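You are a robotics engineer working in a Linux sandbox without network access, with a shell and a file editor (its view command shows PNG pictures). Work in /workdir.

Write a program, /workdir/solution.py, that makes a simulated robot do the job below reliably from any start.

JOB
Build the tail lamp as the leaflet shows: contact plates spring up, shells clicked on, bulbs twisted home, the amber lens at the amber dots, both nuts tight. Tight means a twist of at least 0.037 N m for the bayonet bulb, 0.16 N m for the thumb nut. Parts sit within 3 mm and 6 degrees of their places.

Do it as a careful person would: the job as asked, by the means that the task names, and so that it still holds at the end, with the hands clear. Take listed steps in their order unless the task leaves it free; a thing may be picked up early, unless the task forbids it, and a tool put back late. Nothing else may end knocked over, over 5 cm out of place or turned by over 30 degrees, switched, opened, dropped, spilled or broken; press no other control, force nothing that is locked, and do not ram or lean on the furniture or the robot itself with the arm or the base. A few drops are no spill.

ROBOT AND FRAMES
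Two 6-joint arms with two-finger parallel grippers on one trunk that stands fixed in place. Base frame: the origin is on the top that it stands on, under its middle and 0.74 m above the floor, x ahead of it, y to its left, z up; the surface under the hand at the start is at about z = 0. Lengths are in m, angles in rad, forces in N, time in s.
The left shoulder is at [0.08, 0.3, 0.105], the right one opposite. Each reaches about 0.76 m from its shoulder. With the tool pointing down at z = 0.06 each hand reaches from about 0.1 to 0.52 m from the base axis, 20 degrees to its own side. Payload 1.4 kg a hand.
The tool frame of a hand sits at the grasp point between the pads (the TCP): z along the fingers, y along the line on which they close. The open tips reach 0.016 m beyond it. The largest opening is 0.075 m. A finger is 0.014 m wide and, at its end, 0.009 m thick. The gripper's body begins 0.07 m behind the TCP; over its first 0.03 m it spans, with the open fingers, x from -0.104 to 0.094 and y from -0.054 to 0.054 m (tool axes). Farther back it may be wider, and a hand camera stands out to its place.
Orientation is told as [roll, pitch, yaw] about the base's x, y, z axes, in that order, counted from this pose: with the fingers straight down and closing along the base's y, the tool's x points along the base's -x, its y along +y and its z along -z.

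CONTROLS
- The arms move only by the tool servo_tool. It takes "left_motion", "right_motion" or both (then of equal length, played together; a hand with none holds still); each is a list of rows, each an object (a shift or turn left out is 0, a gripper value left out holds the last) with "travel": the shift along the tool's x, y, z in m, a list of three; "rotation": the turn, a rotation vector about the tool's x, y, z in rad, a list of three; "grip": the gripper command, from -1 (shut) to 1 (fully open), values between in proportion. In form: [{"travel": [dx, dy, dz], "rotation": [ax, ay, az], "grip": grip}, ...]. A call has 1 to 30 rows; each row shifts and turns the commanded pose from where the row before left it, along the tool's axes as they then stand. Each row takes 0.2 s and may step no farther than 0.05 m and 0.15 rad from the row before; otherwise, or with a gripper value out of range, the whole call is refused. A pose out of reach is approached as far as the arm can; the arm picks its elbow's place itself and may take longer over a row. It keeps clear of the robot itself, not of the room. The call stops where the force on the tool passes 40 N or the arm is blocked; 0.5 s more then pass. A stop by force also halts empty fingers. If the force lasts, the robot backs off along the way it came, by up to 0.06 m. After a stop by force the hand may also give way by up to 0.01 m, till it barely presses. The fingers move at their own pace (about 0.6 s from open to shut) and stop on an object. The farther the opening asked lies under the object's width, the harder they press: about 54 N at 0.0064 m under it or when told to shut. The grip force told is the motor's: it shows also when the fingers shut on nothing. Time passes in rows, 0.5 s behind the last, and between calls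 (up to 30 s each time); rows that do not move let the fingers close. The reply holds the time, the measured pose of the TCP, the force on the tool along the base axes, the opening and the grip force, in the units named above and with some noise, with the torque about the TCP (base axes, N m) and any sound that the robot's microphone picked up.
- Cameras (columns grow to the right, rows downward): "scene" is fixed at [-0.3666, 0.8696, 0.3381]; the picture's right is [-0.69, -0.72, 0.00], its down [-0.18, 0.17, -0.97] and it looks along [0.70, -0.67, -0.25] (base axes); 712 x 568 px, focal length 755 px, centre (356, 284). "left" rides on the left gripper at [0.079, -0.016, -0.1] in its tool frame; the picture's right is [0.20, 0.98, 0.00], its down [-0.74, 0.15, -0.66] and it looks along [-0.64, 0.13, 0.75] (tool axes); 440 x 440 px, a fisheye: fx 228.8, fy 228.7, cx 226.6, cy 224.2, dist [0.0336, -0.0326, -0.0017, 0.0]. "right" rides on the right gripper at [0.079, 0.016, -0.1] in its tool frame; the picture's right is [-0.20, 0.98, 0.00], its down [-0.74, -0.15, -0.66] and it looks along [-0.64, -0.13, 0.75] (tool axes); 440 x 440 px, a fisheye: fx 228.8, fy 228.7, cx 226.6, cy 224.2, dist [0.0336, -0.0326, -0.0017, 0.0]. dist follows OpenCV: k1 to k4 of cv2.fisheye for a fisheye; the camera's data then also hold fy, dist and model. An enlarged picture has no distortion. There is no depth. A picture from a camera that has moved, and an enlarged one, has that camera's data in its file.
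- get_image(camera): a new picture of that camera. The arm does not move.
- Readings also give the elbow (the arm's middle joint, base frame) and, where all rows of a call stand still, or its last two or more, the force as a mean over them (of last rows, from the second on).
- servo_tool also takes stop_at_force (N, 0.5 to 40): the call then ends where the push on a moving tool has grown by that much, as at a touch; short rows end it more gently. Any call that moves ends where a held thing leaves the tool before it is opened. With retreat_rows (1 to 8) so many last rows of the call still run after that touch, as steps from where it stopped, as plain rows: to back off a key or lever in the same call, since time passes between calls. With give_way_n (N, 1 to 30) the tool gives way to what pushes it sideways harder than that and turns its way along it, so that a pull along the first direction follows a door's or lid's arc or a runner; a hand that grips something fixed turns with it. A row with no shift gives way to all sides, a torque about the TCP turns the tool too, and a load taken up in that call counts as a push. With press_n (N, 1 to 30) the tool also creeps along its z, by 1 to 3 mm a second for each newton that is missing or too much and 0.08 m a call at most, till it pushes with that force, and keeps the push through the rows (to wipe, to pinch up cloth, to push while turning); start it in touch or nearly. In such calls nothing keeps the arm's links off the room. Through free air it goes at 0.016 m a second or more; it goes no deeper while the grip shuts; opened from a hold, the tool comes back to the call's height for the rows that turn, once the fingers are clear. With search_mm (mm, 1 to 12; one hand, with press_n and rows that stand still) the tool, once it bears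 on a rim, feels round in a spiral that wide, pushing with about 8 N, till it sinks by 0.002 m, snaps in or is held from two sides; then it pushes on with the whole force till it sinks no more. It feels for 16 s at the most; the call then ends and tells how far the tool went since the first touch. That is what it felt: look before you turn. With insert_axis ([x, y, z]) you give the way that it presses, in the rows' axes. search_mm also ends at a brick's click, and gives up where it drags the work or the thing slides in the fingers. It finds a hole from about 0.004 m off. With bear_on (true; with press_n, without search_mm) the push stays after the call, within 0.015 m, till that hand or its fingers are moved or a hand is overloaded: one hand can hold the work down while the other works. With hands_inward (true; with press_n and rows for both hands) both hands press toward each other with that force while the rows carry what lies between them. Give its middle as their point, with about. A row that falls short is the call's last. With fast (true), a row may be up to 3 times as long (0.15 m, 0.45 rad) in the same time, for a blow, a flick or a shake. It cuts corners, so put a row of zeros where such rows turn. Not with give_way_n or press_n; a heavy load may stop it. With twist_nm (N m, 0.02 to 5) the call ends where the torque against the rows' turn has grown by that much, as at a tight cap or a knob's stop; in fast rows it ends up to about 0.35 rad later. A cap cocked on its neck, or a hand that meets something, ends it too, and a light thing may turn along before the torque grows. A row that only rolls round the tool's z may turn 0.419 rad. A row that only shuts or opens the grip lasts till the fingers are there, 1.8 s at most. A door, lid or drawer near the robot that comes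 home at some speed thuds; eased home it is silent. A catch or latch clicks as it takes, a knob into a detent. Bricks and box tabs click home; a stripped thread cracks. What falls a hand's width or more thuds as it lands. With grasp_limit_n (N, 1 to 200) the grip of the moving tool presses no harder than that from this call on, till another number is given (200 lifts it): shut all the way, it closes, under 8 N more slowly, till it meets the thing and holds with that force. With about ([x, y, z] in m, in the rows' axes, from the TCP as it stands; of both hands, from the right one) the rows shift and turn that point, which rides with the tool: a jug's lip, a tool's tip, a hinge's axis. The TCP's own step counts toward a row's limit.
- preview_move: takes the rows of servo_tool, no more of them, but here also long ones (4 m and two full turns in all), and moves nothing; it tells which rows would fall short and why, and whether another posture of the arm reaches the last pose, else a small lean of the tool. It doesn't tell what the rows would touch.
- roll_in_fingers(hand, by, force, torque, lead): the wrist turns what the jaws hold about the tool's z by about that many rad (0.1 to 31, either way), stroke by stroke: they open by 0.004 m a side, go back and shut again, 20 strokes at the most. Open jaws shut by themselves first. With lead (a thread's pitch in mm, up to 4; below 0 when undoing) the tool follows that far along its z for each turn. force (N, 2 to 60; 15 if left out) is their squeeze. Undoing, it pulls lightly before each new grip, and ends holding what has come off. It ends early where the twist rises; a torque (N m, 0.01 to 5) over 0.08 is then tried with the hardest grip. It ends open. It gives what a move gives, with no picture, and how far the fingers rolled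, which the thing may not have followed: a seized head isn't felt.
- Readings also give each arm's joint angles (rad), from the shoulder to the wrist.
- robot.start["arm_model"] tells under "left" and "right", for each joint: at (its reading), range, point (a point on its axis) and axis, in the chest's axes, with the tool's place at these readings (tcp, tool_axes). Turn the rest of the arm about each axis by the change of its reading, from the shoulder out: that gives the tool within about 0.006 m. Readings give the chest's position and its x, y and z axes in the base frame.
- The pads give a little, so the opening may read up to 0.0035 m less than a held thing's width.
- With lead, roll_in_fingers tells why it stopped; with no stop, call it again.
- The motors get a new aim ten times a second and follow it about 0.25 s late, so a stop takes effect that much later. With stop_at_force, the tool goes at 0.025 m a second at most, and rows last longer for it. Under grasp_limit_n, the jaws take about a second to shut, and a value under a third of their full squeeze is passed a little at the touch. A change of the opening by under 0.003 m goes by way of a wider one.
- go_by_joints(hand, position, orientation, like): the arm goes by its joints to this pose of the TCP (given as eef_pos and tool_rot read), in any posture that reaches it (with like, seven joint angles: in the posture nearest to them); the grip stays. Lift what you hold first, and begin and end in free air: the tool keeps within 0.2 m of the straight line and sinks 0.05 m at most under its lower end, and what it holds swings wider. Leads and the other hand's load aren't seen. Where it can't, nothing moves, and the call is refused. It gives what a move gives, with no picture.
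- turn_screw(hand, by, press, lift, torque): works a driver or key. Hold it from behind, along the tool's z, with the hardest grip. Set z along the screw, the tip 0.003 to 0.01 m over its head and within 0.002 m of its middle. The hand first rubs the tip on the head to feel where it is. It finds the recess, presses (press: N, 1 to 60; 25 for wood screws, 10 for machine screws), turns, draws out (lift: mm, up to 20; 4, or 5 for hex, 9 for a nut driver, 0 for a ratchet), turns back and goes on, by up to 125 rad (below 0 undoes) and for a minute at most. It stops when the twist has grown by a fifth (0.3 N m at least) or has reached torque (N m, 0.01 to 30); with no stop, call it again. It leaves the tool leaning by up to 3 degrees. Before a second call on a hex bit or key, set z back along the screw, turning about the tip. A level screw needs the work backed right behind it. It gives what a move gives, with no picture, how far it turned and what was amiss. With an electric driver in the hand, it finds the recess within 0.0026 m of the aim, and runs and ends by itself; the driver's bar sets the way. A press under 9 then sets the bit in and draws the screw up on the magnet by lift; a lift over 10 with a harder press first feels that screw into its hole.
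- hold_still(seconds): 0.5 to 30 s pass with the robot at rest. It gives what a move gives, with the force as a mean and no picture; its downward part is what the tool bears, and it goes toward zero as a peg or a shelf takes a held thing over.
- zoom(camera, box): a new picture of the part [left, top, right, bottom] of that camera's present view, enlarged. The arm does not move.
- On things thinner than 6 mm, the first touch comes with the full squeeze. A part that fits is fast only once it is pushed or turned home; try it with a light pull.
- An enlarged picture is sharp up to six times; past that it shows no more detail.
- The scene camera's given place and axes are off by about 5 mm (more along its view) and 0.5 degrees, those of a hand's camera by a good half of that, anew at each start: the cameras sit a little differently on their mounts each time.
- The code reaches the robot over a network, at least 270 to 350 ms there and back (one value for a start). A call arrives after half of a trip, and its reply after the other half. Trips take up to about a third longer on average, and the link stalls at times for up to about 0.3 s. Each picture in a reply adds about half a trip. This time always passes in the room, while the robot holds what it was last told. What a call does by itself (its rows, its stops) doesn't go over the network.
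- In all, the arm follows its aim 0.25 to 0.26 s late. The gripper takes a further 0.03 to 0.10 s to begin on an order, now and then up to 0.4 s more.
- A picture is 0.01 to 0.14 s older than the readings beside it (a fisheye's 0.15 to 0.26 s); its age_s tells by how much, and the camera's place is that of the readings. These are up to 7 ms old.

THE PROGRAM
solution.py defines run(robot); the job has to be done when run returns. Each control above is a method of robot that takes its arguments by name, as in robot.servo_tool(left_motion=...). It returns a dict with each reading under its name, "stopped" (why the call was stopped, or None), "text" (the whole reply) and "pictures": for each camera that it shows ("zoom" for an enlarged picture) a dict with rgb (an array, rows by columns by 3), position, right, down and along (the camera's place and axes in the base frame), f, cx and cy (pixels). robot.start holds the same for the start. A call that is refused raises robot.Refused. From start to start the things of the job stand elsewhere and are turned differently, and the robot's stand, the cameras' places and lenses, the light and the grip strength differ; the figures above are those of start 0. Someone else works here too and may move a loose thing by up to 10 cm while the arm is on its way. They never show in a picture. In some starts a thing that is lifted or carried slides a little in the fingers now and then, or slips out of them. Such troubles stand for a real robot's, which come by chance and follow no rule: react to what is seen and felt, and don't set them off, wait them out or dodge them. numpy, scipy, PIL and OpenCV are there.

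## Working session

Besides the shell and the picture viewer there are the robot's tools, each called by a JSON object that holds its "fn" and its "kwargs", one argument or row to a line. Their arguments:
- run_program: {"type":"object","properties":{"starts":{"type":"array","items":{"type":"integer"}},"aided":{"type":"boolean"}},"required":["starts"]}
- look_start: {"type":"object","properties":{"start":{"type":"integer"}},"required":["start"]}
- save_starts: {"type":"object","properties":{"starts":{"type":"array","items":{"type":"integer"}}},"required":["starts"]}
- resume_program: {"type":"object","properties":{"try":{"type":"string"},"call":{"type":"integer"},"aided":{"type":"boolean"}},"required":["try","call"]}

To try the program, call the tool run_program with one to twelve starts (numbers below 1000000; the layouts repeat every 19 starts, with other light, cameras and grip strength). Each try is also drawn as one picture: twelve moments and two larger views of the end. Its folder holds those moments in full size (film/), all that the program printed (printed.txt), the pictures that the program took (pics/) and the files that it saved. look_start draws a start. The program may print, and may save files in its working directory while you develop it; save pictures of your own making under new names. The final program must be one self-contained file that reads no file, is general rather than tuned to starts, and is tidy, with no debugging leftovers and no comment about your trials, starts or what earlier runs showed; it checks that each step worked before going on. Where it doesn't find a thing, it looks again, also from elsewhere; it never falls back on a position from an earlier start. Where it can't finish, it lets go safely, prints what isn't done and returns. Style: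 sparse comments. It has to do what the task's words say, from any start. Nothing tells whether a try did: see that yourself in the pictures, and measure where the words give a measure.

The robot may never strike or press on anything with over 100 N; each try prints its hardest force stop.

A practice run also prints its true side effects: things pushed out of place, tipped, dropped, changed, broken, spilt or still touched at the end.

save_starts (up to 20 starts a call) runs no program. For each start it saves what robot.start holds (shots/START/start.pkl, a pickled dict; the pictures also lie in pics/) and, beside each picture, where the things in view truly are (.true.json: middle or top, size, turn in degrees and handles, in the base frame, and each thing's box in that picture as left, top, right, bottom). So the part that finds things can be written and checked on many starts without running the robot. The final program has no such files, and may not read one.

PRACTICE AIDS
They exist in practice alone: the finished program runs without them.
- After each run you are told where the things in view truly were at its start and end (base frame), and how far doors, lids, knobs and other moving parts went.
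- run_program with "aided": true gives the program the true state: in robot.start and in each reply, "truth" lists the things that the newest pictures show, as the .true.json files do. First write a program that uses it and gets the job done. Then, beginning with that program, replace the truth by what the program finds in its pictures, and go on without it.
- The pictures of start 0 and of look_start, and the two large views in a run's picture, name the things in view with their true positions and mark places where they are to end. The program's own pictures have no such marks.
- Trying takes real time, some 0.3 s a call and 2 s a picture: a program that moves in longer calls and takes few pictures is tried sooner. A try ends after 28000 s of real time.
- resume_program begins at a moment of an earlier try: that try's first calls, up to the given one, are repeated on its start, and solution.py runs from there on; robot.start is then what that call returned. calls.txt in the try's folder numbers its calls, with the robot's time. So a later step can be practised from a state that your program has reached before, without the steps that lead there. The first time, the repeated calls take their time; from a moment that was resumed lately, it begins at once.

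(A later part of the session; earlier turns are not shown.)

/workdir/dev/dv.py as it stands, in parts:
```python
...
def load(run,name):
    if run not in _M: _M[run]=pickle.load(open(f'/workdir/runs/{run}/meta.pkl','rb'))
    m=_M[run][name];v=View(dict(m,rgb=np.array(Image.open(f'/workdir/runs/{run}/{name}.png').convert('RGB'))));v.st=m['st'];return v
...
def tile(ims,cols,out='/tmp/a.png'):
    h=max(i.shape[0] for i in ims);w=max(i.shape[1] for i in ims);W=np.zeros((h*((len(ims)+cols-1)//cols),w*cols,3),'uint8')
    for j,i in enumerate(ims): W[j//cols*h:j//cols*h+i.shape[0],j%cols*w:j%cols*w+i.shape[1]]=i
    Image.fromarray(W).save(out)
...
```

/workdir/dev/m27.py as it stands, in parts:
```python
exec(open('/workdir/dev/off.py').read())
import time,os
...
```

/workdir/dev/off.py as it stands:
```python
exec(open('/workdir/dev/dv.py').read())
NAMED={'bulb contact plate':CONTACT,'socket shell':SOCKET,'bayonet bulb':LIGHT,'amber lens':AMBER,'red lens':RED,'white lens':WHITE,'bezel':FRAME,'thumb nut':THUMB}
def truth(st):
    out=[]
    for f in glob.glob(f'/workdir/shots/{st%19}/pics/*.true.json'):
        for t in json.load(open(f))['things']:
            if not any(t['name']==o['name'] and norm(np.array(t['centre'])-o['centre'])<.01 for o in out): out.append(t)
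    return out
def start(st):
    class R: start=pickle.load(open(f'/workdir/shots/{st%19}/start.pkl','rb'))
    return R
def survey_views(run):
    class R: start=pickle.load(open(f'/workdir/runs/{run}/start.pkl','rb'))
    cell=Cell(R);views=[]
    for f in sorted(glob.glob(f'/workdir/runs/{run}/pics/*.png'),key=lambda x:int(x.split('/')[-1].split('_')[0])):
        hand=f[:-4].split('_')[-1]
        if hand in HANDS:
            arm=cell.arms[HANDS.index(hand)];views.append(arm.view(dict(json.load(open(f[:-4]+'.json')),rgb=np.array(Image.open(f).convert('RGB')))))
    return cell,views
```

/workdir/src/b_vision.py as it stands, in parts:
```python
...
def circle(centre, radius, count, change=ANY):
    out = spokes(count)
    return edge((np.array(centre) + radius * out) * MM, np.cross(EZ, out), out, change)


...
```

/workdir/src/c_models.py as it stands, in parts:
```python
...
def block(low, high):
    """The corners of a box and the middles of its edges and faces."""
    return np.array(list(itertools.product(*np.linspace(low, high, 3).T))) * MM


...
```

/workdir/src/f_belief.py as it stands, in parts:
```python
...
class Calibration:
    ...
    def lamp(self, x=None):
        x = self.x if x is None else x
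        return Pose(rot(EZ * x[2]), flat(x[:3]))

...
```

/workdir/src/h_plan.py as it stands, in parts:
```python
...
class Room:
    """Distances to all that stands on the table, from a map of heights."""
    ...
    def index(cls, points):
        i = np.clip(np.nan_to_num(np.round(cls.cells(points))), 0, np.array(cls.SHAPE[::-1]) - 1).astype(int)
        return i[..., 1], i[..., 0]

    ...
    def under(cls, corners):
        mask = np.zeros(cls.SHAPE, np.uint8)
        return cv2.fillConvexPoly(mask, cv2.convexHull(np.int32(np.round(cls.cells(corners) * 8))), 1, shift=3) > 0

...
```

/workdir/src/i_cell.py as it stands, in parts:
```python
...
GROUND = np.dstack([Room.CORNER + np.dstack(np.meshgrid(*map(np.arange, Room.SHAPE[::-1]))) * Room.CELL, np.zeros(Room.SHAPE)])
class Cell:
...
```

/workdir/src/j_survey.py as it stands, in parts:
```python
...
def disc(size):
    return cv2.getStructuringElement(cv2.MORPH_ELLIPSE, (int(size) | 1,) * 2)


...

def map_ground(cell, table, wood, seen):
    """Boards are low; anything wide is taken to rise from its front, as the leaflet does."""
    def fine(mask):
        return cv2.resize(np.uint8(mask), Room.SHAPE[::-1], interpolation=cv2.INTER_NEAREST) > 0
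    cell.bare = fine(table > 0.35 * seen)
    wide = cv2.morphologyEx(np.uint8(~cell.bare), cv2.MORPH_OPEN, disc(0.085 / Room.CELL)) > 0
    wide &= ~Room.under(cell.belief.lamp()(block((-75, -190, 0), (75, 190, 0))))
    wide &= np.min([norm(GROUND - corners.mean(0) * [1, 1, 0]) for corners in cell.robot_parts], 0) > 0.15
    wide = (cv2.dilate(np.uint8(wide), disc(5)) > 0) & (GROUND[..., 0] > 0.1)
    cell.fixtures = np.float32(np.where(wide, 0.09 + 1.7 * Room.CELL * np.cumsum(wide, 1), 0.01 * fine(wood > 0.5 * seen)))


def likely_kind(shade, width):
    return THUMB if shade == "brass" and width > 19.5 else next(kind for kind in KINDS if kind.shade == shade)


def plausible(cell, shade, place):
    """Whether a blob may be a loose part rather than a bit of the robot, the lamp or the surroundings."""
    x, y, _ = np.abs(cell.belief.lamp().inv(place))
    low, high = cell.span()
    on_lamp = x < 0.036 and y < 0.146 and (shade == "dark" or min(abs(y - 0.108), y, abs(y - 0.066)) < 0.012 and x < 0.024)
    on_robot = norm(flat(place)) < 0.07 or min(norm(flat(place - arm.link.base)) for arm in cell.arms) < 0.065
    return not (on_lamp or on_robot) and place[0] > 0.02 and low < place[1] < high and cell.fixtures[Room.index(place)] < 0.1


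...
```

{"fn": "run_program", "kwargs": {
  "starts": [0,1,4,5,8,9,10,13,16,17,18,2]
}}

```text
start 0: the program ran to its end; ended at 264 s after 126 calls; force stops 0; side effects: none; picture: runs/020_start0/film.png
truly, at the start (base frame, m): bulb contact plate middle [0.184, 0.472, 0.007], turned -44.0 degrees; bulb contact plate middle [0.248, 0.349, 0.005], turned -129.0 degrees; bulb contact plate middle [0.294, 0.288, 0.007], turned -5.0 degrees; amber lens middle [0.454, 0.332, 0.031], turned -6.0 degrees; red lens middle [0.483, 0.508, 0.031], turned -117.0 degrees; white lens middle [0.429, 0.416, 0.031], turned 76.0 degrees; bezel middle [0.477, -0.223, 0.017], turned -88.0 degrees; socket shell middle [0.278, 0.412, 0.017], turned 23.0 degrees; bayonet bulb middle [0.167, -0.104, 0.019], turned -55.0 degrees; socket shell middle [0.343, 0.442, 0.017], turned -81.0 degrees; bayonet bulb middle [0.128, -0.18, 0.019], turned -162.0 degrees; socket shell middle [0.476, 0.184, 0.017], turned 81.0 degrees; bayonet bulb middle [0.302, -0.2, 0.019], turned -12.0 degrees; thumb nut middle [0.365, -0.101, 0.008], turned 166.0 degrees; thumb nut middle [0.394, -0.252, 0.008], turned 85.0 degrees; bezel rest middle [0.477, -0.223, 0.007], turned -88.0 degrees
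truly, at the end (base frame, m): bulb contact plate middle [0.184, 0.472, 0.007], turned -44.0 degrees; bulb contact plate middle [0.248, 0.349, 0.005], turned -129.0 degrees; bulb contact plate middle [0.294, 0.288, 0.007], turned -5.0 degrees; amber lens middle [0.454, 0.332, 0.031], turned -6.0 degrees; red lens middle [0.483, 0.508, 0.031], turned -117.0 degrees; white lens middle [0.429, 0.416, 0.031], turned 76.0 degrees; bezel middle [0.477, -0.223, 0.017], turned -88.0 degrees; socket shell middle [0.278, 0.412, 0.017], turned 23.0 degrees; bayonet bulb middle [0.167, -0.104, 0.019], turned -55.0 degrees; socket shell middle [0.343, 0.442, 0.017], turned -81.0 degrees; bayonet bulb middle [0.128, -0.18, 0.019], turned -162.0 degrees; socket shell middle [0.476, 0.184, 0.017], turned 81.0 degrees; bayonet bulb middle [0.302, -0.2, 0.019], turned -12.0 degrees; thumb nut middle [0.397, -0.196, 0.008], turned 164.0 degrees; thumb nut middle [0.394, -0.252, 0.008], turned 85.0 degrees; taped lens carton middle [0.645, 0.6, 0.065], turned -87.0 degrees

start 1: the program ran to its end; ended at 284 s after 127 calls; force stops 1, the hardest at 47 N; side effects: none; picture: runs/020_start1/film.png
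truly, at the start (base frame, m): bulb contact plate middle [0.246, 0.535, 0.007], turned 53.0 degrees; bulb contact plate middle [0.212, 0.342, 0.025], turned -166.0 degrees; bulb contact plate middle [0.24, 0.274, 0.011], turned 29.0 degrees; amber lens middle [0.476, 0.31, 0.031], turned 43.0 degrees; red lens middle [0.463, 0.518, 0.031], turned 96.0 degrees; white lens middle [0.416, 0.43, 0.031], turned 93.0 degrees; bezel middle [0.476, -0.098, 0.017], turned -93.0 degrees; socket shell middle [0.324, 0.563, 0.017], turned 69.0 degrees; bayonet bulb middle [0.218, -0.052, 0.019], turned -73.0 degrees; socket shell middle [0.282, 0.409, 0.017], turned 44.0 degrees; bayonet bulb middle [0.189, -0.172, 0.019], turned -13.0 degrees; socket shell middle [0.347, 0.363, 0.017], turned 100.0 degrees; bayonet bulb middle [0.354, -0.265, 0.019], turned 51.0 degrees; thumb nut middle [0.259, 0.015, 0.008], turned -108.0 degrees; thumb nut middle [0.337, -0.1, 0.008], turned 79.0 degrees; bezel rest middle [0.476, -0.098, 0.007], turned -93.0 degrees
truly, at the end (base frame, m): bulb contact plate middle [0.246, 0.535, 0.007], turned 53.0 degrees; bulb contact plate middle [0.212, 0.342, 0.025], turned -166.0 degrees; bulb contact plate middle [0.24, 0.274, 0.011], turned 29.0 degrees; amber lens middle [0.476, 0.31, 0.031], turned 43.0 degrees; red lens middle [0.463, 0.518, 0.031], turned 96.0 degrees; white lens middle [0.416, 0.43, 0.031], turned 93.0 degrees; bezel middle [0.476, -0.098, 0.017], turned -93.0 degrees; socket shell middle [0.324, 0.563, 0.017], turned 69.0 degrees; bayonet bulb middle [0.218, -0.052, 0.019], turned -73.0 degrees; socket shell middle [0.282, 0.409, 0.017], turned 44.0 degrees; bayonet bulb middle [0.189, -0.172, 0.019], turned -13.0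 degrees; socket shell middle [0.347, 0.363, 0.017], turned 100.0 degrees; bayonet bulb middle [0.354, -0.265, 0.019], turned 51.0 degrees; thumb nut middle [0.259, 0.015, 0.008], turned -108.0 degrees; thumb nut middle [0.337, -0.1, 0.008], turned 79.0 degrees; bulb block middle [0.26, -0.125, 0.009], turned -90.0 degrees

start 4: the program ran to its end; ended at 276 s after 126 calls; force stops 0; side effects: none; picture: runs/020_start4/film.png
truly, at the start (base frame, m): bulb contact plate middle [0.194, 0.548, 0.021], turned 135.0 degrees; bulb contact plate middle [0.123, 0.532, 0.007], turned -55.0 degrees; bulb contact plate middle [0.214, 0.399, 0.007], turned 65.0 degrees; amber lens middle [0.389, 0.494, 0.031], turned 57.0 degrees; red lens middle [0.441, 0.659, 0.031], turned -91.0 degrees; white lens middle [0.526, 0.503, 0.031], turned -170.0 degrees; bezel middle [0.434, -0.07, 0.017], turned -92.0 degrees; socket shell middle [0.118, 0.648, 0.017], turned 129.0 degrees; bayonet bulb middle [0.117, 0.124, 0.019], turned -7.0 degrees; socket shell middle [0.278, 0.568, 0.017], turned -152.0 degrees; bayonet bulb middle [0.21, -0.025, 0.024], turned 90.0 degrees; socket shell middle [0.398, 0.391, 0.017], turned 2.0 degrees; bayonet bulb middle [0.124, 0.029, 0.019], turned 172.0 degrees; thumb nut middle [0.423, 0.105, 0.008], turned 151.0 degrees; thumb nut middle [0.314, -0.086, 0.008], turned 43.0 degrees; plate board middle [0.193, 0.519, 0.009], turned -91.0 degrees
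truly, at the end (base frame, m): bulb contact plate middle [0.194, 0.548, 0.021], turned 135.0 degrees; bulb contact plate middle [0.123, 0.532, 0.007], turned -55.0 degrees; bulb contact plate middle [0.214, 0.399, 0.007], turned 65.0 degrees; amber lens middle [0.389, 0.494, 0.031], turned 57.0 degrees; red lens middle [0.441, 0.659, 0.031], turned -91.0 degrees; white lens middle [0.526, 0.503, 0.031], turned -170.0 degrees; bezel middle [0.434, -0.07, 0.017], turned -92.0 degrees; socket shell middle [0.118, 0.648, 0.017], turned 129.0 degrees; bayonet bulb middle [0.117, 0.124, 0.019], turned -7.0 degrees; socket shell middle [0.278, 0.568, 0.017], turned -152.0 degrees; bayonet bulb middle [0.21, -0.025, 0.024], turned 90.0 degrees; socket shell middle [0.398, 0.391, 0.017], turned 2.0 degrees; bayonet bulb middle [0.124, 0.029, 0.019], turned 172.0 degrees; thumb nut middle [0.423, 0.105, 0.008], turned 151.0 degrees; thumb nut middle [0.314, -0.086, 0.008], turned 43.0 degrees; taped lens carton middle [0.595, 0.75, 0.065], turned -87.0 degrees

start 5: the program ran to its end; ended at 258 s after 119 calls; force stops 2, the hardest at 40 N; side effects: none; picture: runs/020_start5/film.png
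truly, at the start (base frame, m): bulb contact plate middle [0.191, 0.348, 0.025], turned -69.0 degrees; bulb contact plate middle [0.207, 0.41, 0.007], turned -20.0 degrees; bulb contact plate middle [0.246, 0.286, 0.005], turned 160.0 degrees; amber lens middle [0.473, 0.315, 0.031], turned 140.0 degrees; red lens middle [0.598, 0.416, 0.031], turned -177.0 degrees; white lens middle [0.281, 0.415, 0.031], turned -10.0 degrees; bezel middle [0.476, -0.149, 0.017], turned -91.0 degrees; socket shell middle [0.468, 0.465, 0.017], turned 135.0 degrees; bayonet bulb middle [0.074, -0.058, 0.019], turned -13.0 degrees; socket shell middle [0.374, 0.376, 0.017], turned 94.0 degrees; bayonet bulb middle [0.211, -0.055, 0.019], turned -6.0 degrees; socket shell middle [0.334, 0.309, 0.017], turned 37.0 degrees; bayonet bulb middle [0.182, -0.191, 0.019], turned 66.0 degrees; thumb nut middle [0.257, 0.009, 0.008], turned -126.0 degrees; thumb nut middle [0.404, -0.174, 0.008], turned -163.0 degrees; bezel rest middle [0.476, -0.149, 0.007], turned -91.0 degrees
truly, at the end (base frame, m): bulb contact plate middle [0.191, 0.348, 0.025], turned -69.0 degrees; bulb contact plate middle [0.207, 0.41, 0.007], turned -20.0 degrees; bulb contact plate middle [0.246, 0.286, 0.005], turned 160.0 degrees; amber lens middle [0.473, 0.315, 0.031], turned 140.0 degrees; red lens middle [0.598, 0.416, 0.031], turned -177.0 degrees; white lens middle [0.281, 0.415, 0.031], turned -10.0 degrees; bezel middle [0.476, -0.149, 0.017], turned -91.0 degrees; socket shell middle [0.468, 0.465, 0.017], turned 135.0 degrees; bayonet bulb middle [0.074, -0.058, 0.019], turned -13.0 degrees; socket shell middle [0.374, 0.376, 0.017], turned 94.0 degrees; bayonet bulb middle [0.211, -0.055, 0.019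], turned -6.0 degrees; socket shell middle [0.262, 0.332, 0.017], turned 35.0 degrees; bayonet bulb middle [0.182, -0.191, 0.019], turned 66.0 degrees; thumb nut middle [0.257, 0.009, 0.008], turned -126.0 degrees; thumb nut middle [0.404, -0.174, 0.008], turned -163.0 degrees; taped lens carton middle [0.645, 0.6, 0.065], turned -87.0 degrees

start 8: the program ran to its end; ended at 231 s after 118 calls; force stops 0; side effects: stock lenses is still touched; picture: runs/020_start8/film.png
truly, at the start (base frame, m): bulb contact plate middle [0.253, 0.395, 0.008], turned 66.0 degrees; bulb contact plate middle [0.193, 0.299, 0.007], turned -34.0 degrees; bulb contact plate middle [0.28, 0.182, 0.007], turned 26.0 degrees; amber lens middle [0.437, 0.219, 0.031], turned 136.0 degrees; red lens middle [0.465, 0.417, 0.031], turned -100.0 degrees; white lens middle [0.44, 0.339, 0.031], turned 105.0 degrees; bezel middle [0.486, -0.251, 0.017], turned -88.0 degrees; socket shell middle [0.353, 0.353, 0.017], turned 82.0 degrees; bayonet bulb middle [0.223, -0.144, 0.019], turned -94.0 degrees; socket shell middle [0.216, 0.147, 0.017], turned 60.0 degrees; bayonet bulb middle [0.339, -0.217, 0.019], turned 16.0 degrees; socket shell middle [0.34, 0.252, 0.017], turned 49.0 degrees; bayonet bulb middle [0.222, -0.447, 0.019], turned -34.0 degrees; thumb nut middle [0.383, -0.331, 0.008], turned -19.0 degrees; thumb nut middle [0.378, -0.265, 0.008], turned -159.0 degrees; bezel rest middle [0.486, -0.251, 0.007], turned -88.0 degrees
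truly, at the end (base frame, m): bulb contact plate middle [0.253, 0.395, 0.008], turned 66.0 degrees; bulb contact plate middle [0.193, 0.299, 0.007], turned -34.0 degrees; bulb contact plate middle [0.28, 0.182, 0.007], turned 26.0 degrees; amber lens middle [0.437, 0.219, 0.031], turned 136.0 degrees; red lens middle [0.465, 0.417, 0.031], turned -100.0 degrees; white lens middle [0.44, 0.339, 0.031], turned 105.0 degrees; bezel middle [0.486, -0.251, 0.017], turned -88.0 degrees; socket shell middle [0.353, 0.353, 0.017], turned 82.0 degrees; bayonet bulb middle [0.223, -0.144, 0.019], turned -94.0 degrees; socket shell middle [0.216, 0.147, 0.017], turned 60.0 degrees; bayonet bulb middle [0.339, -0.217, 0.019], turned 16.0 degrees; socket shell middle [0.34, 0.252, 0.017], turned 49.0 degrees; bayonet bulb middle [0.222, -0.447, 0.019], turned -34.0 degrees; thumb nut middle [0.383, -0.331, 0.008], turned -19.0 degrees; thumb nut middle [0.378, -0.265, 0.008], turned -159.0 degrees; taped lens carton middle [0.676, 0.523, 0.065], turned -90.0 degrees

start 9: the program ran to its end; ended at 238 s after 115 calls; force stops 2, the hardest at 40 N; side effects: none; picture: runs/020_start9/film.png
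truly, at the start (base frame, m): bulb contact plate middle [0.129, 0.181, 0.012], turned 23.0 degrees; bulb contact plate middle [0.21, 0.212, 0.007], turned 45.0 degrees; bulb contact plate middle [0.159, 0.018, 0.012], turned 70.0 degrees; amber lens middle [0.392, 0.191, 0.031], turned -174.0 degrees; red lens middle [0.476, 0.328, 0.031], turned -81.0 degrees; white lens middle [0.394, 0.282, 0.031], turned 122.0 degrees; bezel middle [0.465, -0.411, 0.017], turned -75.0 degrees; socket shell middle [0.221, 0.38, 0.017], turned 165.0 degrees; socket shell middle [0.273, 0.196, 0.017], turned -151.0 degrees; bayonet bulb middle [0.144, -0.401, 0.019], turned -25.0 degrees; socket shell middle [0.237, 0.083, 0.017], turned 104.0 degrees; bayonet bulb middle [0.33, -0.401, 0.019], turned 166.0 degrees; thumb nut middle [0.263, -0.256, 0.008], turned 92.0 degrees; thumb nut middle [0.354, -0.496, 0.008], turned 30.0 degrees; bezel rest middle [0.465, -0.411, 0.007], turned -75.0 degrees; bulb block middle [0.26, -0.375, 0.009], turned -90.0 degrees
truly, at the end (base frame, m): bulb contact plate middle [0.129, 0.181, 0.012], turned 23.0 degrees; bulb contact plate middle [0.21, 0.212, 0.007], turned 45.0 degrees; bulb contact plate middle [0.159, 0.018, 0.012], turned 70.0 degrees; amber lens middle [0.392, 0.191, 0.031], turned -174.0 degrees; red lens middle [0.476, 0.328, 0.031], turned -81.0 degrees; white lens middle [0.394, 0.282, 0.031], turned 122.0 degrees; bezel middle [0.465, -0.411, 0.017], turned -75.0 degrees; socket shell middle [0.221, 0.38, 0.017], turned 165.0 degrees; socket shell middle [0.273, 0.196, 0.017], turned -151.0 degrees; bayonet bulb middle [0.144, -0.401, 0.019], turned -25.0 degrees; socket shell middle [0.237, 0.083, 0.017], turned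 104.0 degrees; bayonet bulb middle [0.33, -0.401, 0.019], turned 166.0 degrees; thumb nut middle [0.263, -0.256, 0.008], turned 92.0 degrees; thumb nut middle [0.354, -0.496, 0.008], turned 30.0 degrees; bulb block middle [0.26, -0.375, 0.009], turned -90.0 degrees; plate board middle [0.154, 0.101, 0.009], turned -80.0 degrees

start 10: the program ran to its end; ended at 234 s after 114 calls; force stops 0; side effects: none; picture: runs/020_start10/film.png
truly, at the start (base frame, m): bulb contact plate middle [0.218, 0.486, 0.007], turned -141.0 degrees; bulb contact plate middle [0.193, 0.389, 0.012], turned 158.0 degrees; bulb contact plate middle [0.133, 0.267, 0.017], turned -66.0 degrees; amber lens middle [0.473, 0.27, 0.031], turned 59.0 degrees; red lens middle [0.474, 0.567, 0.031], turned 97.0 degrees; white lens middle [0.575, 0.405, 0.031], turned -66.0 degrees; bezel middle [0.434, -0.237, 0.017], turned -100.0 degrees; socket shell middle [0.243, 0.382, 0.017], turned -98.0 degrees; bayonet bulb middle [0.19, 0.02, 0.019], turned -152.0 degrees; socket shell middle [0.332, 0.463, 0.017], turned 31.0 degrees; bayonet bulb middle [0.189, -0.129, 0.019], turned -172.0 degrees; socket shell middle [0.363, 0.335, 0.017], turned -72.0 degrees; bayonet bulb middle [0.303, -0.275, 0.019], turned -149.0 degrees; thumb nut middle [0.235, -0.064, 0.008], turned -119.0 degrees; thumb nut middle [0.312, -0.183, 0.008], turned 19.0 degrees; bezel rest middle [0.434, -0.237, 0.007], turned -100.0 degrees
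truly, at the end (base frame, m): bulb contact plate middle [0.218, 0.486, 0.007], turned -141.0 degrees; bulb contact plate middle [0.193, 0.389, 0.012], turned 158.0 degrees; bulb contact plate middle [0.133, 0.267, 0.017], turned -66.0 degrees; amber lens middle [0.473, 0.27, 0.031], turned 59.0 degrees; red lens middle [0.474, 0.567, 0.031], turned 97.0 degrees; white lens middle [0.575, 0.405, 0.031], turned -66.0 degrees; bezel middle [0.434, -0.237, 0.017], turned -100.0 degrees; socket shell middle [0.243, 0.382, 0.017], turned -98.0 degrees; bayonet bulb middle [0.19, 0.02, 0.019], turned -152.0 degrees; socket shell middle [0.332, 0.463, 0.017], turned 31.0 degrees; bayonet bulb middle [0.189, -0.129, 0.019], turned -172.0 degrees; socket shell middle [0.363, 0.335, 0.017], turned -72.0 degrees; bayonet bulb middle [0.303, -0.275, 0.019], turned -149.0 degrees; thumb nut middle [0.235, -0.064, 0.008], turned -119.0 degrees; thumb nut middle [0.312, -0.183, 0.008], turned 19.0 degrees; taped lens carton middle [0.645, 0.6, 0.065], turned -87.0 degrees

start 13: the program ran to its end; ended at 249 s after 118 calls; force stops 2, the hardest at 46 N; side effects: none; picture: runs/020_start13/film.png
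truly, at the start (base frame, m): bulb contact plate middle [0.167, 0.046, 0.007], turned 2.0 degrees; bulb contact plate middle [0.186, 0.003, 0.007], turned -86.0 degrees; bulb contact plate middle [0.195, -0.076, 0.007], turned 170.0 degrees; amber lens middle [0.458, -0.097, 0.031], turned -1.0 degrees; red lens middle [0.446, 0.08, 0.031], turned 173.0 degrees; white lens middle [0.55, 0.007, 0.031], turned 58.0 degrees; bezel middle [0.431, -0.652, 0.017], turned -89.0 degrees; socket shell middle [0.408, -0.018, 0.017], turned 12.0 degrees; bayonet bulb middle [0.277, -0.527, 0.019], turned 169.0 degrees; socket shell middle [0.215, -0.176, 0.017], turned 66.0 degrees; bayonet bulb middle [0.172, -0.442, 0.024], turned 114.0 degrees; socket shell middle [0.215, -0.281, 0.017], turned 0.0 degrees; bayonet bulb middle [0.211, -0.663, 0.019], turned -58.0 degrees; thumb nut middle [0.33, -0.512, 0.008], turned -160.0 degrees; thumb nut middle [0.283, -0.631, 0.008], turned -77.0 degrees; tail lamp back middle [0.36, -0.3, 0.022], turned -90.0 degrees
truly, at the end (base frame, m): bulb contact plate middle [0.167, 0.046, 0.007], turned 2.0 degrees; bulb contact plate middle [0.186, 0.003, 0.007], turned -86.0 degrees; bulb contact plate middle [0.138, -0.062, 0.007], turned 172.0 degrees; amber lens middle [0.458, -0.097, 0.031], turned -1.0 degrees; red lens middle [0.446, 0.08, 0.031], turned 173.0 degrees; white lens middle [0.55, 0.007, 0.031], turned 58.0 degrees; bezel middle [0.431, -0.652, 0.017], turned -89.0 degrees; socket shell middle [0.408, -0.018, 0.017], turned 12.0 degrees; bayonet bulb middle [0.277, -0.527, 0.019], turned 169.0 degrees; bayonet bulb middle [0.172, -0.442, 0.024], turned 114.0 degrees; socket shell middle [0.215, -0.281, 0.017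], turned 0.0 degrees; bayonet bulb middle [0.211, -0.663, 0.019], turned -58.0 degrees; thumb nut middle [0.33, -0.512, 0.008], turned -160.0 degrees; thumb nut middle [0.283, -0.631, 0.008], turned -77.0 degrees; plate board middle [0.26, -0.01, 0.009], turned -90.0 degrees; taped lens carton middle [0.675, 0.215, 0.065], turned -90.0 degrees

start 16: the program ran to its end; ended at 252 s after 120 calls; force stops 0; side effects: none; picture: runs/020_start16/film.png
truly, at the start (base frame, m): bulb contact plate middle [0.107, 0.52, 0.007], turned -84.0 degrees; bulb contact plate middle [0.151, 0.423, 0.022], turned -13.0 degrees; bulb contact plate middle [0.16, 0.367, 0.007], turned -149.0 degrees; amber lens middle [0.467, 0.261, 0.031], turned -123.0 degrees; red lens middle [0.484, 0.6, 0.031], turned -145.0 degrees; white lens middle [0.473, 0.47, 0.031], turned 122.0 degrees; bezel middle [0.485, -0.095, 0.017], turned -90.0 degrees; socket shell middle [0.329, 0.62, 0.017], turned 49.0 degrees; bayonet bulb middle [0.232, 0.057, 0.019], turned 79.0 degrees; socket shell middle [0.302, 0.492, 0.017], turned 153.0 degrees; bayonet bulb middle [0.195, -0.038, 0.019], turned -159.0 degrees; socket shell middle [0.229, 0.415, 0.017], turned 152.0 degrees; bayonet bulb middle [0.135, -0.048, 0.019], turned -30.0 degrees; thumb nut middle [0.337, -0.006, 0.008], turned -140.0 degrees; thumb nut middle [0.377, -0.126, 0.008], turned -51.0 degrees; plate board middle [0.119, 0.445, 0.009], turned -52.0 degrees
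truly, at the end (base frame, m): bulb contact plate middle [0.107, 0.52, 0.007], turned -84.0 degrees; bulb contact plate middle [0.16, 0.367, 0.007], turned -149.0 degrees; amber lens middle [0.467, 0.261, 0.031], turned -123.0 degrees; red lens middle [0.484, 0.6, 0.031], turned -145.0 degrees; white lens middle [0.473, 0.47, 0.031], turned 122.0 degrees; bezel middle [0.485, -0.095, 0.017], turned -90.0 degrees; socket shell middle [0.329, 0.62, 0.017], turned 49.0 degrees; bayonet bulb middle [0.232, 0.057, 0.019], turned 79.0 degrees; socket shell middle [0.302, 0.492, 0.017], turned 153.0 degrees; bayonet bulb middle [0.195, -0.038, 0.019], turned -159.0 degrees; socket shell middle [0.229, 0.415, 0.017], turned 152.0 degrees; bayonet bulb middle [0.135, -0.048, 0.019], turned -30.0 degrees; thumb nut middle [0.337, -0.006, 0.008], turned -140.0 degrees; thumb nut middle [0.377, -0.126, 0.008], turned -51.0 degrees; bulb block middle [0.26, -0.075, 0.009], turned -90.0 degrees; plate board middle [0.119, 0.445, 0.009], turned -52.0 degrees

start 17: the program ran to its end; ended at 243 s after 117 calls; force stops 0; side effects: none; picture: runs/020_start17/film.png
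truly, at the start (base frame, m): bulb contact plate middle [0.156, 0.516, 0.007], turned -115.0 degrees; bulb contact plate middle [0.15, 0.454, 0.007], turned -29.0 degrees; bulb contact plate middle [0.172, 0.321, 0.007], turned 140.0 degrees; amber lens middle [0.404, 0.351, 0.031], turned -149.0 degrees; red lens middle [0.463, 0.621, 0.031], turned -110.0 degrees; white lens middle [0.41, 0.456, 0.031], turned 75.0 degrees; bezel middle [0.418, -0.094, 0.017], turned -93.0 degrees; socket shell middle [0.386, 0.548, 0.017], turned 74.0 degrees; bayonet bulb middle [0.248, -0.042, 0.009], turned -44.0 degrees; socket shell middle [0.3, 0.485, 0.017], turned 17.0 degrees; bayonet bulb middle [0.067, 0.054, 0.019], turned 155.0 degrees; socket shell middle [0.441, 0.224, 0.017], turned -161.0 degrees; bayonet bulb middle [0.212, -0.234, 0.019], turned -165.0 degrees; thumb nut middle [0.333, -0.06, 0.008], turned 170.0 degrees; thumb nut middle [0.317, -0.192, 0.008], turned 172.0 degrees; plate board middle [0.21, 0.44, 0.009], turned -90.0 degrees
truly, at the end (base frame, m): bulb contact plate middle [0.172, 0.321, 0.007], turned 140.0 degrees; amber lens middle [0.404, 0.351, 0.031], turned -149.0 degrees; red lens middle [0.463, 0.621, 0.031], turned -110.0 degrees; white lens middle [0.41, 0.456, 0.031], turned 75.0 degrees; bezel middle [0.418, -0.094, 0.017], turned -93.0 degrees; socket shell middle [0.386, 0.548, 0.017], turned 74.0 degrees; bayonet bulb middle [0.248, -0.042, 0.009], turned -44.0 degrees; socket shell middle [0.3, 0.485, 0.017], turned 17.0 degrees; bayonet bulb middle [0.067, 0.054, 0.019], turned 155.0 degrees; socket shell middle [0.441, 0.224, 0.017], turned -161.0 degrees; bayonet bulb middle [0.212, -0.234, 0.019], turned -165.0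 degrees; thumb nut middle [0.333, -0.06, 0.008], turned 170.0 degrees; thumb nut middle [0.317, -0.192, 0.008], turned 172.0 degrees; taped lens carton middle [0.595, 0.65, 0.065], turned -87.0 degrees; bulb block middle [0.21, -0.125, 0.009], turned -90.0 degrees; plate board middle [0.21, 0.44, 0.009], turned -90.0 degrees

start 18: the program ran to its end; ended at 257 s after 119 calls; force stops 0; side effects: none; picture: runs/020_start18/film.png
truly, at the start (base frame, m): bulb contact plate middle [0.314, 0.176, 0.007], turned 18.0 degrees; bulb contact plate middle [0.186, 0.119, 0.007], turned -69.0 degrees; bulb contact plate middle [0.258, -0.098, 0.013], turned -170.0 degrees; amber lens middle [0.464, 0.025, 0.031], turned 69.0 degrees; red lens middle [0.488, 0.193, 0.031], turned 175.0 degrees; white lens middle [0.423, 0.108, 0.031], turned 75.0 degrees; bezel middle [0.485, -0.495, 0.017], turned -90.0 degrees; socket shell middle [0.377, 0.215, 0.017], turned 96.0 degrees; bayonet bulb middle [0.174, -0.341, 0.019], turned -46.0 degrees; socket shell middle [0.333, 0.095, 0.017], turned 78.0 degrees; bayonet bulb middle [0.215, -0.328, 0.019], turned 97.0 degrees; socket shell middle [0.466, -0.063, 0.017], turned 99.0 degrees; bayonet bulb middle [0.126, -0.538, 0.019], turned 84.0 degrees; thumb nut middle [0.354, -0.472, 0.008], turned 17.0 degrees; thumb nut middle [0.407, -0.485, 0.008], turned 20.0 degrees; bulb block middle [0.26, -0.475, 0.009], turned -90.0 degrees
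truly, at the end (base frame, m): bulb contact plate middle [0.314, 0.176, 0.007], turned 18.0 degrees; bulb contact plate middle [0.186, 0.119, 0.007], turned -69.0 degrees; bulb contact plate middle [0.258, -0.098, 0.013], turned -170.0 degrees; amber lens middle [0.464, 0.025, 0.031], turned 69.0 degrees; red lens middle [0.488, 0.193, 0.031], turned 175.0 degrees; white lens middle [0.423, 0.108, 0.031], turned 75.0 degrees; bezel middle [0.485, -0.495, 0.017], turned -90.0 degrees; socket shell middle [0.377, 0.215, 0.017], turned 96.0 degrees; bayonet bulb middle [0.174, -0.341, 0.019], turned -46.0 degrees; socket shell middle [0.333, 0.095, 0.017], turned 78.0 degrees; bayonet bulb middle [0.215, -0.328, 0.019], turned 97.0 degrees; socket shell middle [0.466, -0.063, 0.017], turned 99.0 degrees; bayonet bulb middle [0.126, -0.538, 0.019], turned 84.0 degrees; thumb nut middle [0.354, -0.472, 0.008], turned 17.0 degrees; thumb nut middle [0.336, -0.527, 0.008], turned 19.0 degrees; bulb block middle [0.26, -0.475, 0.009], turned -90.0 degrees

start 2: the program ran to its end; ended at 251 s after 119 calls; force stops 0; side effects: stock lenses is still touched; picture: runs/020_start2/film.png
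truly, at the start (base frame, m): bulb contact plate middle [0.161, 0.04, 0.007], turned 96.0 degrees; bulb contact plate middle [0.157, -0.033, 0.025], turned -130.0 degrees; bulb contact plate middle [0.25, -0.104, 0.007], turned 55.0 degrees; amber lens middle [0.44, -0.09, 0.031], turned 47.0 degrees; red lens middle [0.444, 0.18, 0.031], turned -174.0 degrees; white lens middle [0.586, 0.008, 0.031], turned -113.0 degrees; bezel middle [0.479, -0.64, 0.017], turned -96.0 degrees; socket shell middle [0.292, -0.035, 0.017], turned 1.0 degrees; bayonet bulb middle [0.186, -0.418, 0.019], turned 14.0 degrees; socket shell middle [0.372, 0.0, 0.017], turned -95.0 degrees; bayonet bulb middle [0.143, -0.504, 0.019], turned -91.0 degrees; socket shell middle [0.24, -0.197, 0.017], turned 46.0 degrees; bayonet bulb middle [0.315, -0.584, 0.019], turned 60.0 degrees; thumb nut middle [0.239, -0.425, 0.008], turned -136.0 degrees; thumb nut middle [0.386, -0.603, 0.008], turned -16.0 degrees; bulb block middle [0.26, -0.575, 0.009], turned -90.0 degrees
truly, at the end (base frame, m): bulb contact plate middle [0.161, 0.04, 0.007], turned 96.0 degrees; bulb contact plate middle [0.157, -0.033, 0.025], turned -130.0 degrees; bulb contact plate middle [0.25, -0.104, 0.007], turned 55.0 degrees; amber lens middle [0.44, -0.09, 0.031], turned 47.0 degrees; red lens middle [0.444, 0.18, 0.031], turned -174.0 degrees; white lens middle [0.586, 0.008, 0.031], turned -113.0 degrees; bezel middle [0.479, -0.64, 0.017], turned -96.0 degrees; socket shell middle [0.292, -0.035, 0.017], turned 1.0 degrees; bayonet bulb middle [0.186, -0.418, 0.019], turned 14.0 degrees; socket shell middle [0.372, 0.0, 0.017], turned -95.0 degrees; bayonet bulb middle [0.143, -0.504, 0.019], turned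 -91.0 degrees; socket shell middle [0.24, -0.197, 0.017], turned 46.0 degrees; bayonet bulb middle [0.315, -0.584, 0.019], turned 60.0 degrees; thumb nut middle [0.239, -0.425, 0.008], turned -136.0 degrees; thumb nut middle [0.386, -0.603, 0.008], turned -16.0 degrees; taped lens carton middle [0.676, 0.193, 0.065], turned -90.0 degrees
```

```bash
cd /workdir; for s in 1 5 9 13; do echo "== $s"; sed -e "s/[(',]//g" -e 's/  */ /g' runs/020_start$s/log.txt | grep -B3 -A1 -E "FAILED" | cut -c1-230; done; for s in 8 2; do echo "== $s"; tail -4 runs/020_start$s/log.txt | cut -c1-200; done; grep -c FAILED runs/020*/log.txt | tr '\n' ' '
```

```text
== 1
48 servo r 23 t114 [ 601.6 -342.8 95.6] F [-12 0 30] w74.8 
49 blob contact plate 0.25 [ 643.5 -361.8 3. ] array[ 620. -353.5 5. ]) np.float6423.76069502048503))
51 servo r 17 t121 [ 630.6 -366.9 123.6] F [-7 3 3] w74.6 stopped in row 17 right hand): the force on the tool passed its limit at 47 N the readings are from after the stop); the commanded pose is now the measured one [stops so fa
51 FAILED the right hand did not get where it was sent contact plate [ 643.5 -361.8 3. ]
52 servo r 14 t125 [ 330.5 -274.3 104.6] F [ 5 -1 2] w75.1 [stops so far: 1 the hardest at 47 N]
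== 5
46 [bezel 1.0 [482 -149]) amber lens np.float320.7) [462 327]) red lens np.float320.67) [586 428]) white lens np.float320.67) [271 420]) socket shell np.float320.92) [330 315]) socket shell np.float320.69) [368 384]) socket shell 
47 servo l 6 t108 [109.3 470.9 132.1] F [ 1 1 -1] w74.8 
48 servo r 22 t114 [ 599. -408.7 95. ] F [-12 2 -4] w75.1 stopped in row 22 right hand): the force on the tool passed its limit at 40 N the readings are from after the stop); the commanded pose is now the measured one [stops so fa
48 FAILED the right hand did not get where it was sent contact plate [ 630.6 -427.2 3. ]
49 servo r 4 t116 [ 599.5 -410.6 93.6] F [-11 2 -4] w75.1 stopped in row 4 right hand): the force on the tool passed its limit at 40 N the readings are from after the stop); the commanded pose is now the measured one [stops so far
49 FAILED the right hand did not get where it was sent contact plate [ 630.6 -427.2 3. ]
50 servo r 15 t120 [ 209.4 -186.4 98.4] F [4 2 1] w75.1 [stops so far: 2 the hardest at 40 N]
--
83 servo r 17 t192 [ 236.6 -374.8 124.1] F [ 3 -2 1] w75.1 [stops so far: 2 the hardest at 40 N]
84 servo l 19 t197 [543. 195.5 58. ] F [ 0 -1 3] w74.8 [stops so far: 2 the hardest at 40 N]
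85 blob contact plate 0.25 [599.1 168.8 3. ] None
85 FAILED a place cannot be looked at bulb [653.9 178.4 18.3]
85 FAILED a place cannot be looked at bulb [653.9 178.4 18.3]
86 servo l 18 t203 [237.7 280.3 80.6] F [2 0 1] w74.8 [stops so far: 2 the hardest at 40 N]
== 9
108 servo l 5 t223 [490.5 322.6 112.2] F [-8 -2 -3] w74.9 
109 blob red lens 0.88 [484.7 320.1 30.6] array[483.6 320.8 30. ]) np.float6453.78512248059713))
111 servo l 20 t230 [571.1 374. 96.3] F [-9 0 2] w74.6 stopped in row 20 left hand): the force on the tool passed its limit at 40 N the readings are from after the stop); the commanded pose is now the measured one [stops so far: 1
111 FAILED the left hand did not get where it was sent contact plate [658.5 377.9 3. ]
112 servo l 5 t232 [571.6 373.6 98.3] F [-5 2 6] w74.6 stopped in row 5 left hand): the force on the tool passed its limit at 40 N the readings are from after the stop); the commanded pose is now the measured one [stops so far: 2 
112 FAILED the left hand did not get where it was sent contact plate [658.5 377.9 3. ]
113 servo l 14 t237 [242.6 381. 94.9] F [3 1 2] w75.0 [stops so far: 2 the hardest at 40 N]
== 13
112 servo l 10 t229 [441.4 77.4 111.8] F [-8 4 -3] w75.0 
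113 blob red lens 1.0 [434.5 82.3 30.6] array[430. 85.1 30. ]) np.float6453.72378695028943))
115 servo l 12 t235 [544.2 172.4 83.3] F [-4 -3 10] w75.0 stopped in row 12 left hand): the force on the tool passed its limit at 46 N the readings are from after the stop); the commanded pose is now the measured one [stops so far
115 FAILED the left hand did not get where it was sent contact plate [622.7 173.5 3. ]
116 servo l 5 t238 [544.3 175.3 88. ] F [-4 -3 7] w75.0 stopped in row 5 left hand): the force on the tool passed its limit at 45 N the readings are from after the stop); the commanded pose is now the measured one [stops so far: 2
116 FAILED the left hand did not get where it was sent contact plate [622.7 173.5 3. ]
117 servo l 16 t242 [232.9 337.8 124.8] F [ 4 -1 2] w75.1 [stops so far: 2 the hardest at 46 N]
118 servo r 28 t249 [ 80. 185. 97.6] F [0 1 2] w75.0 [right hand out of reach approached as far as the arm can: row 28 row 28: the arm would meet the other arm; short by 0.018 m and 0.0 rad) stops so far: 2 the hardest at 46 N]
118 FAILED the right hand did not get where it was sent socket shell [ 70.2 234.5 16.9]
== 8
114   servo l 13 t225 [463.6 422.7 111.2] F [-8 -2 -2] w75.0   
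115 blob red lens 0.75 [463.  420.1  30.6] (array([463.5, 415.2,  30. ]), np.float64(53.389314170754936))
117   servo l 12 t230 [556.3 484.7 100.7] F [-6 -1 12] w74.3   
118 blob white lens 0.5 [613.6 499.6  30.6] None
== 2
115   servo l 10 t244 [448.  185.9 112.4] F [-7  3 -3] w75.0   
116 blob red lens 0.71 [445.1 186.2  30.6] (array([429.1, 201. ,  30. ]), np.float64(51.494775401980135))
118   servo l 17 t250 [545.1 211.5  68.7] F [-23   4  25] w73.8   
119 blob contact plate 0.25 [629.5 186.8   3. ] None
runs/020_start0/log.txt:4 runs/020_start1/log.txt:1 runs/020_start10/log.txt:2 runs/020_start13/log.txt:3 runs/020_start16/log.txt:0 runs/020_start17/log.txt:0 runs/020_start18/log.txt:2 runs/020_start2/log.txt:0 runs/020_start4/log.txt:0 runs/020_start5/log.txt:4 runs/020_start8/log.txt:0 runs/020_start9/log.txt:2 
```

```bash
cd /workdir; cat > /tmp/t.py <<'EOF'
exec(open('/workdir/dev/off.py').read())
print([t for t in truth(14)+truth(3) if 'carton' in t['name']])
ims=[]
for st in (1,5,9,13,8,2):
    d=pickle.load(open(f'runs/020_start{st}/ck_survey.pkl','rb'))
    im=np.uint8(255*np.dstack([d['fix']>.05,d['bare']*.45,(d['fix']>0)&(d['fix']<.05)]))
    for t in d['things']:
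        r,c=Room.index(t[1][1]);cv2.circle(im,(int(c),int(r)),4,(255,255,255) if t[4]>.42 else (255,255,0),-1)
    ims.append(im[::-1][40:600,40:])
tile([cv2.resize(i,None,fx=.8,fy=.8) for i in ims],6)
EOF
python3 /tmp/t.py; ls runs/020_start13/pics | head -3; grep -n "get_image" runs/020_start13/calls.txt | wc -l
```

```text
[{'name': 'taped lens carton', 'centre': [0.645, 0.3, 0.065], 'size': [0.24, 0.15, 0.13], 'yaw': -87.0, 'tilt': 0, 'foot_top_z': [0.0, 0.13], 'box': [0, 288, 78, 457]}, {'name': 'taped shell carton', 'centre': [0.555, -0.37, 0.043], 'size': [0.18, 0.12, 0.085], 'yaw': -95.0, 'tilt': 0, 'foot_top_z': [0.0, 0.085]}]
000_left.json
000_left.png
000_right.json
44
```

View /tmp/a.png

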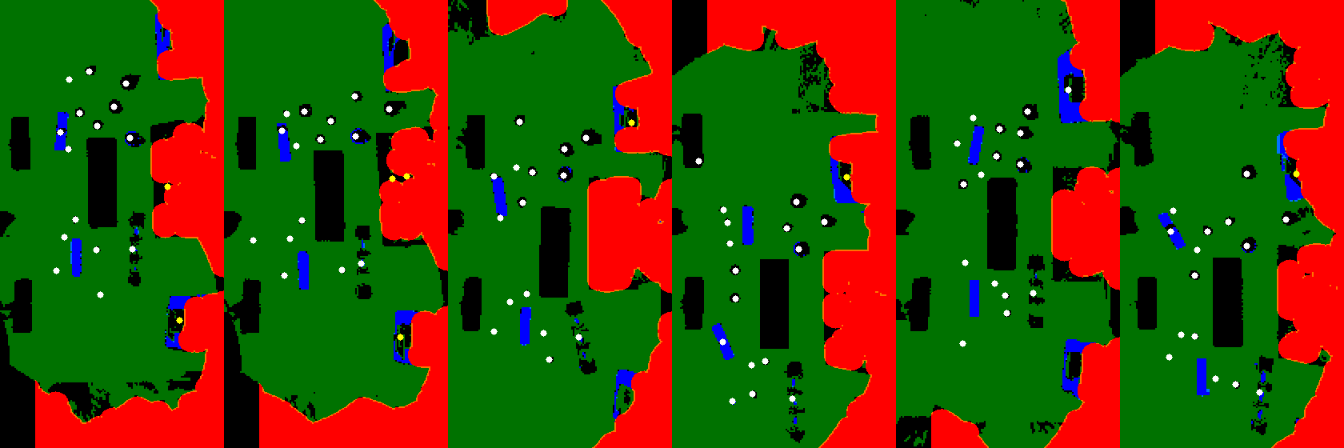

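```bash
cd /workdir; python3 - <<'EOF'
p='src/j_survey.py';s=open(p).read()
a=s.index('def map_ground');b=s.index('def likely_kind')
s=s[:a]+'''def map_ground(cell, bare, wood):
    """Boards are low; anything wide is taken to be as high as a carton and to rise behind, as the leaflet does."""
    bare, wood = (cv2.resize(np.uint8(mask), Room.SHAPE[::-1], interpolation=cv2.INTER_NEAREST) for mask in (bare, wood))
    _, labels, boxes, _ = cv2.connectedComponentsWithStats(cv2.morphologyEx(bare, cv2.MORPH_OPEN, disc(5)), connectivity=4)
    cell.bare = labels == 1 + np.argmax(boxes[1:, 4])
    taken = ~cell.bare & ~Room.under(cell.belief.lamp()(block((-60, -175, 0), (60, 175, 0)))) & (GROUND[..., 0] > 0.13)
    wide = cv2.morphologyEx(np.uint8(taken), cv2.MORPH_OPEN, disc(0.095 / Room.CELL))
    for _ in range(7):
        wide = cv2.dilate(wide, np.ones((3, 3))) & taken
    cell.fixtures = np.float32(np.where(wide, 0.135 + Room.CELL * np.cumsum(wide, 1), 0.01 * wood))


'''+s[b:]
s=s.replace("map_ground(cell, table, wood, seen)","map_ground(cell, table > 0.35 * seen, wood > 0.5 * seen)")
s=s.replace("for arm in cell.arms) < 0.065","for arm in cell.arms) < 0.07")
open(p,'w').write(s)
EOF
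cat > /tmp/t.py <<'EOF'
exec(open('/workdir/dev/off.py').read())
ims=[]
for st in (0,1,5,9,13,8,2,4,10,16,17,18):
    d=pickle.load(open(f'runs/020_start{st}/ck_survey.pkl','rb'))
    class R: start=d['start']
    cell=Cell(R);cell.belief.x=d['x'];map_ground(cell,d['bare'][::2,::2],((d['fix']>0)&(d['fix']<.05))[::2,::2]);f=cell.fixtures
    im=np.uint8(255*np.dstack([f>.05,cell.bare*.45,(f>0)&(f<.05)]))
    for t in d['things']:
        r,c=Room.index(t[1][1]);cv2.circle(im,(int(c),int(r)),4,(255,255,255) if t[4]>.42 else (255,255,0),-1)
    ims.append(im[::-1][40:600,40:])
tile([cv2.resize(i,None,fx=.6,fy=.6) for i in ims],6)
EOF
python3 /tmp/t.py
```

```text
(no output)
```

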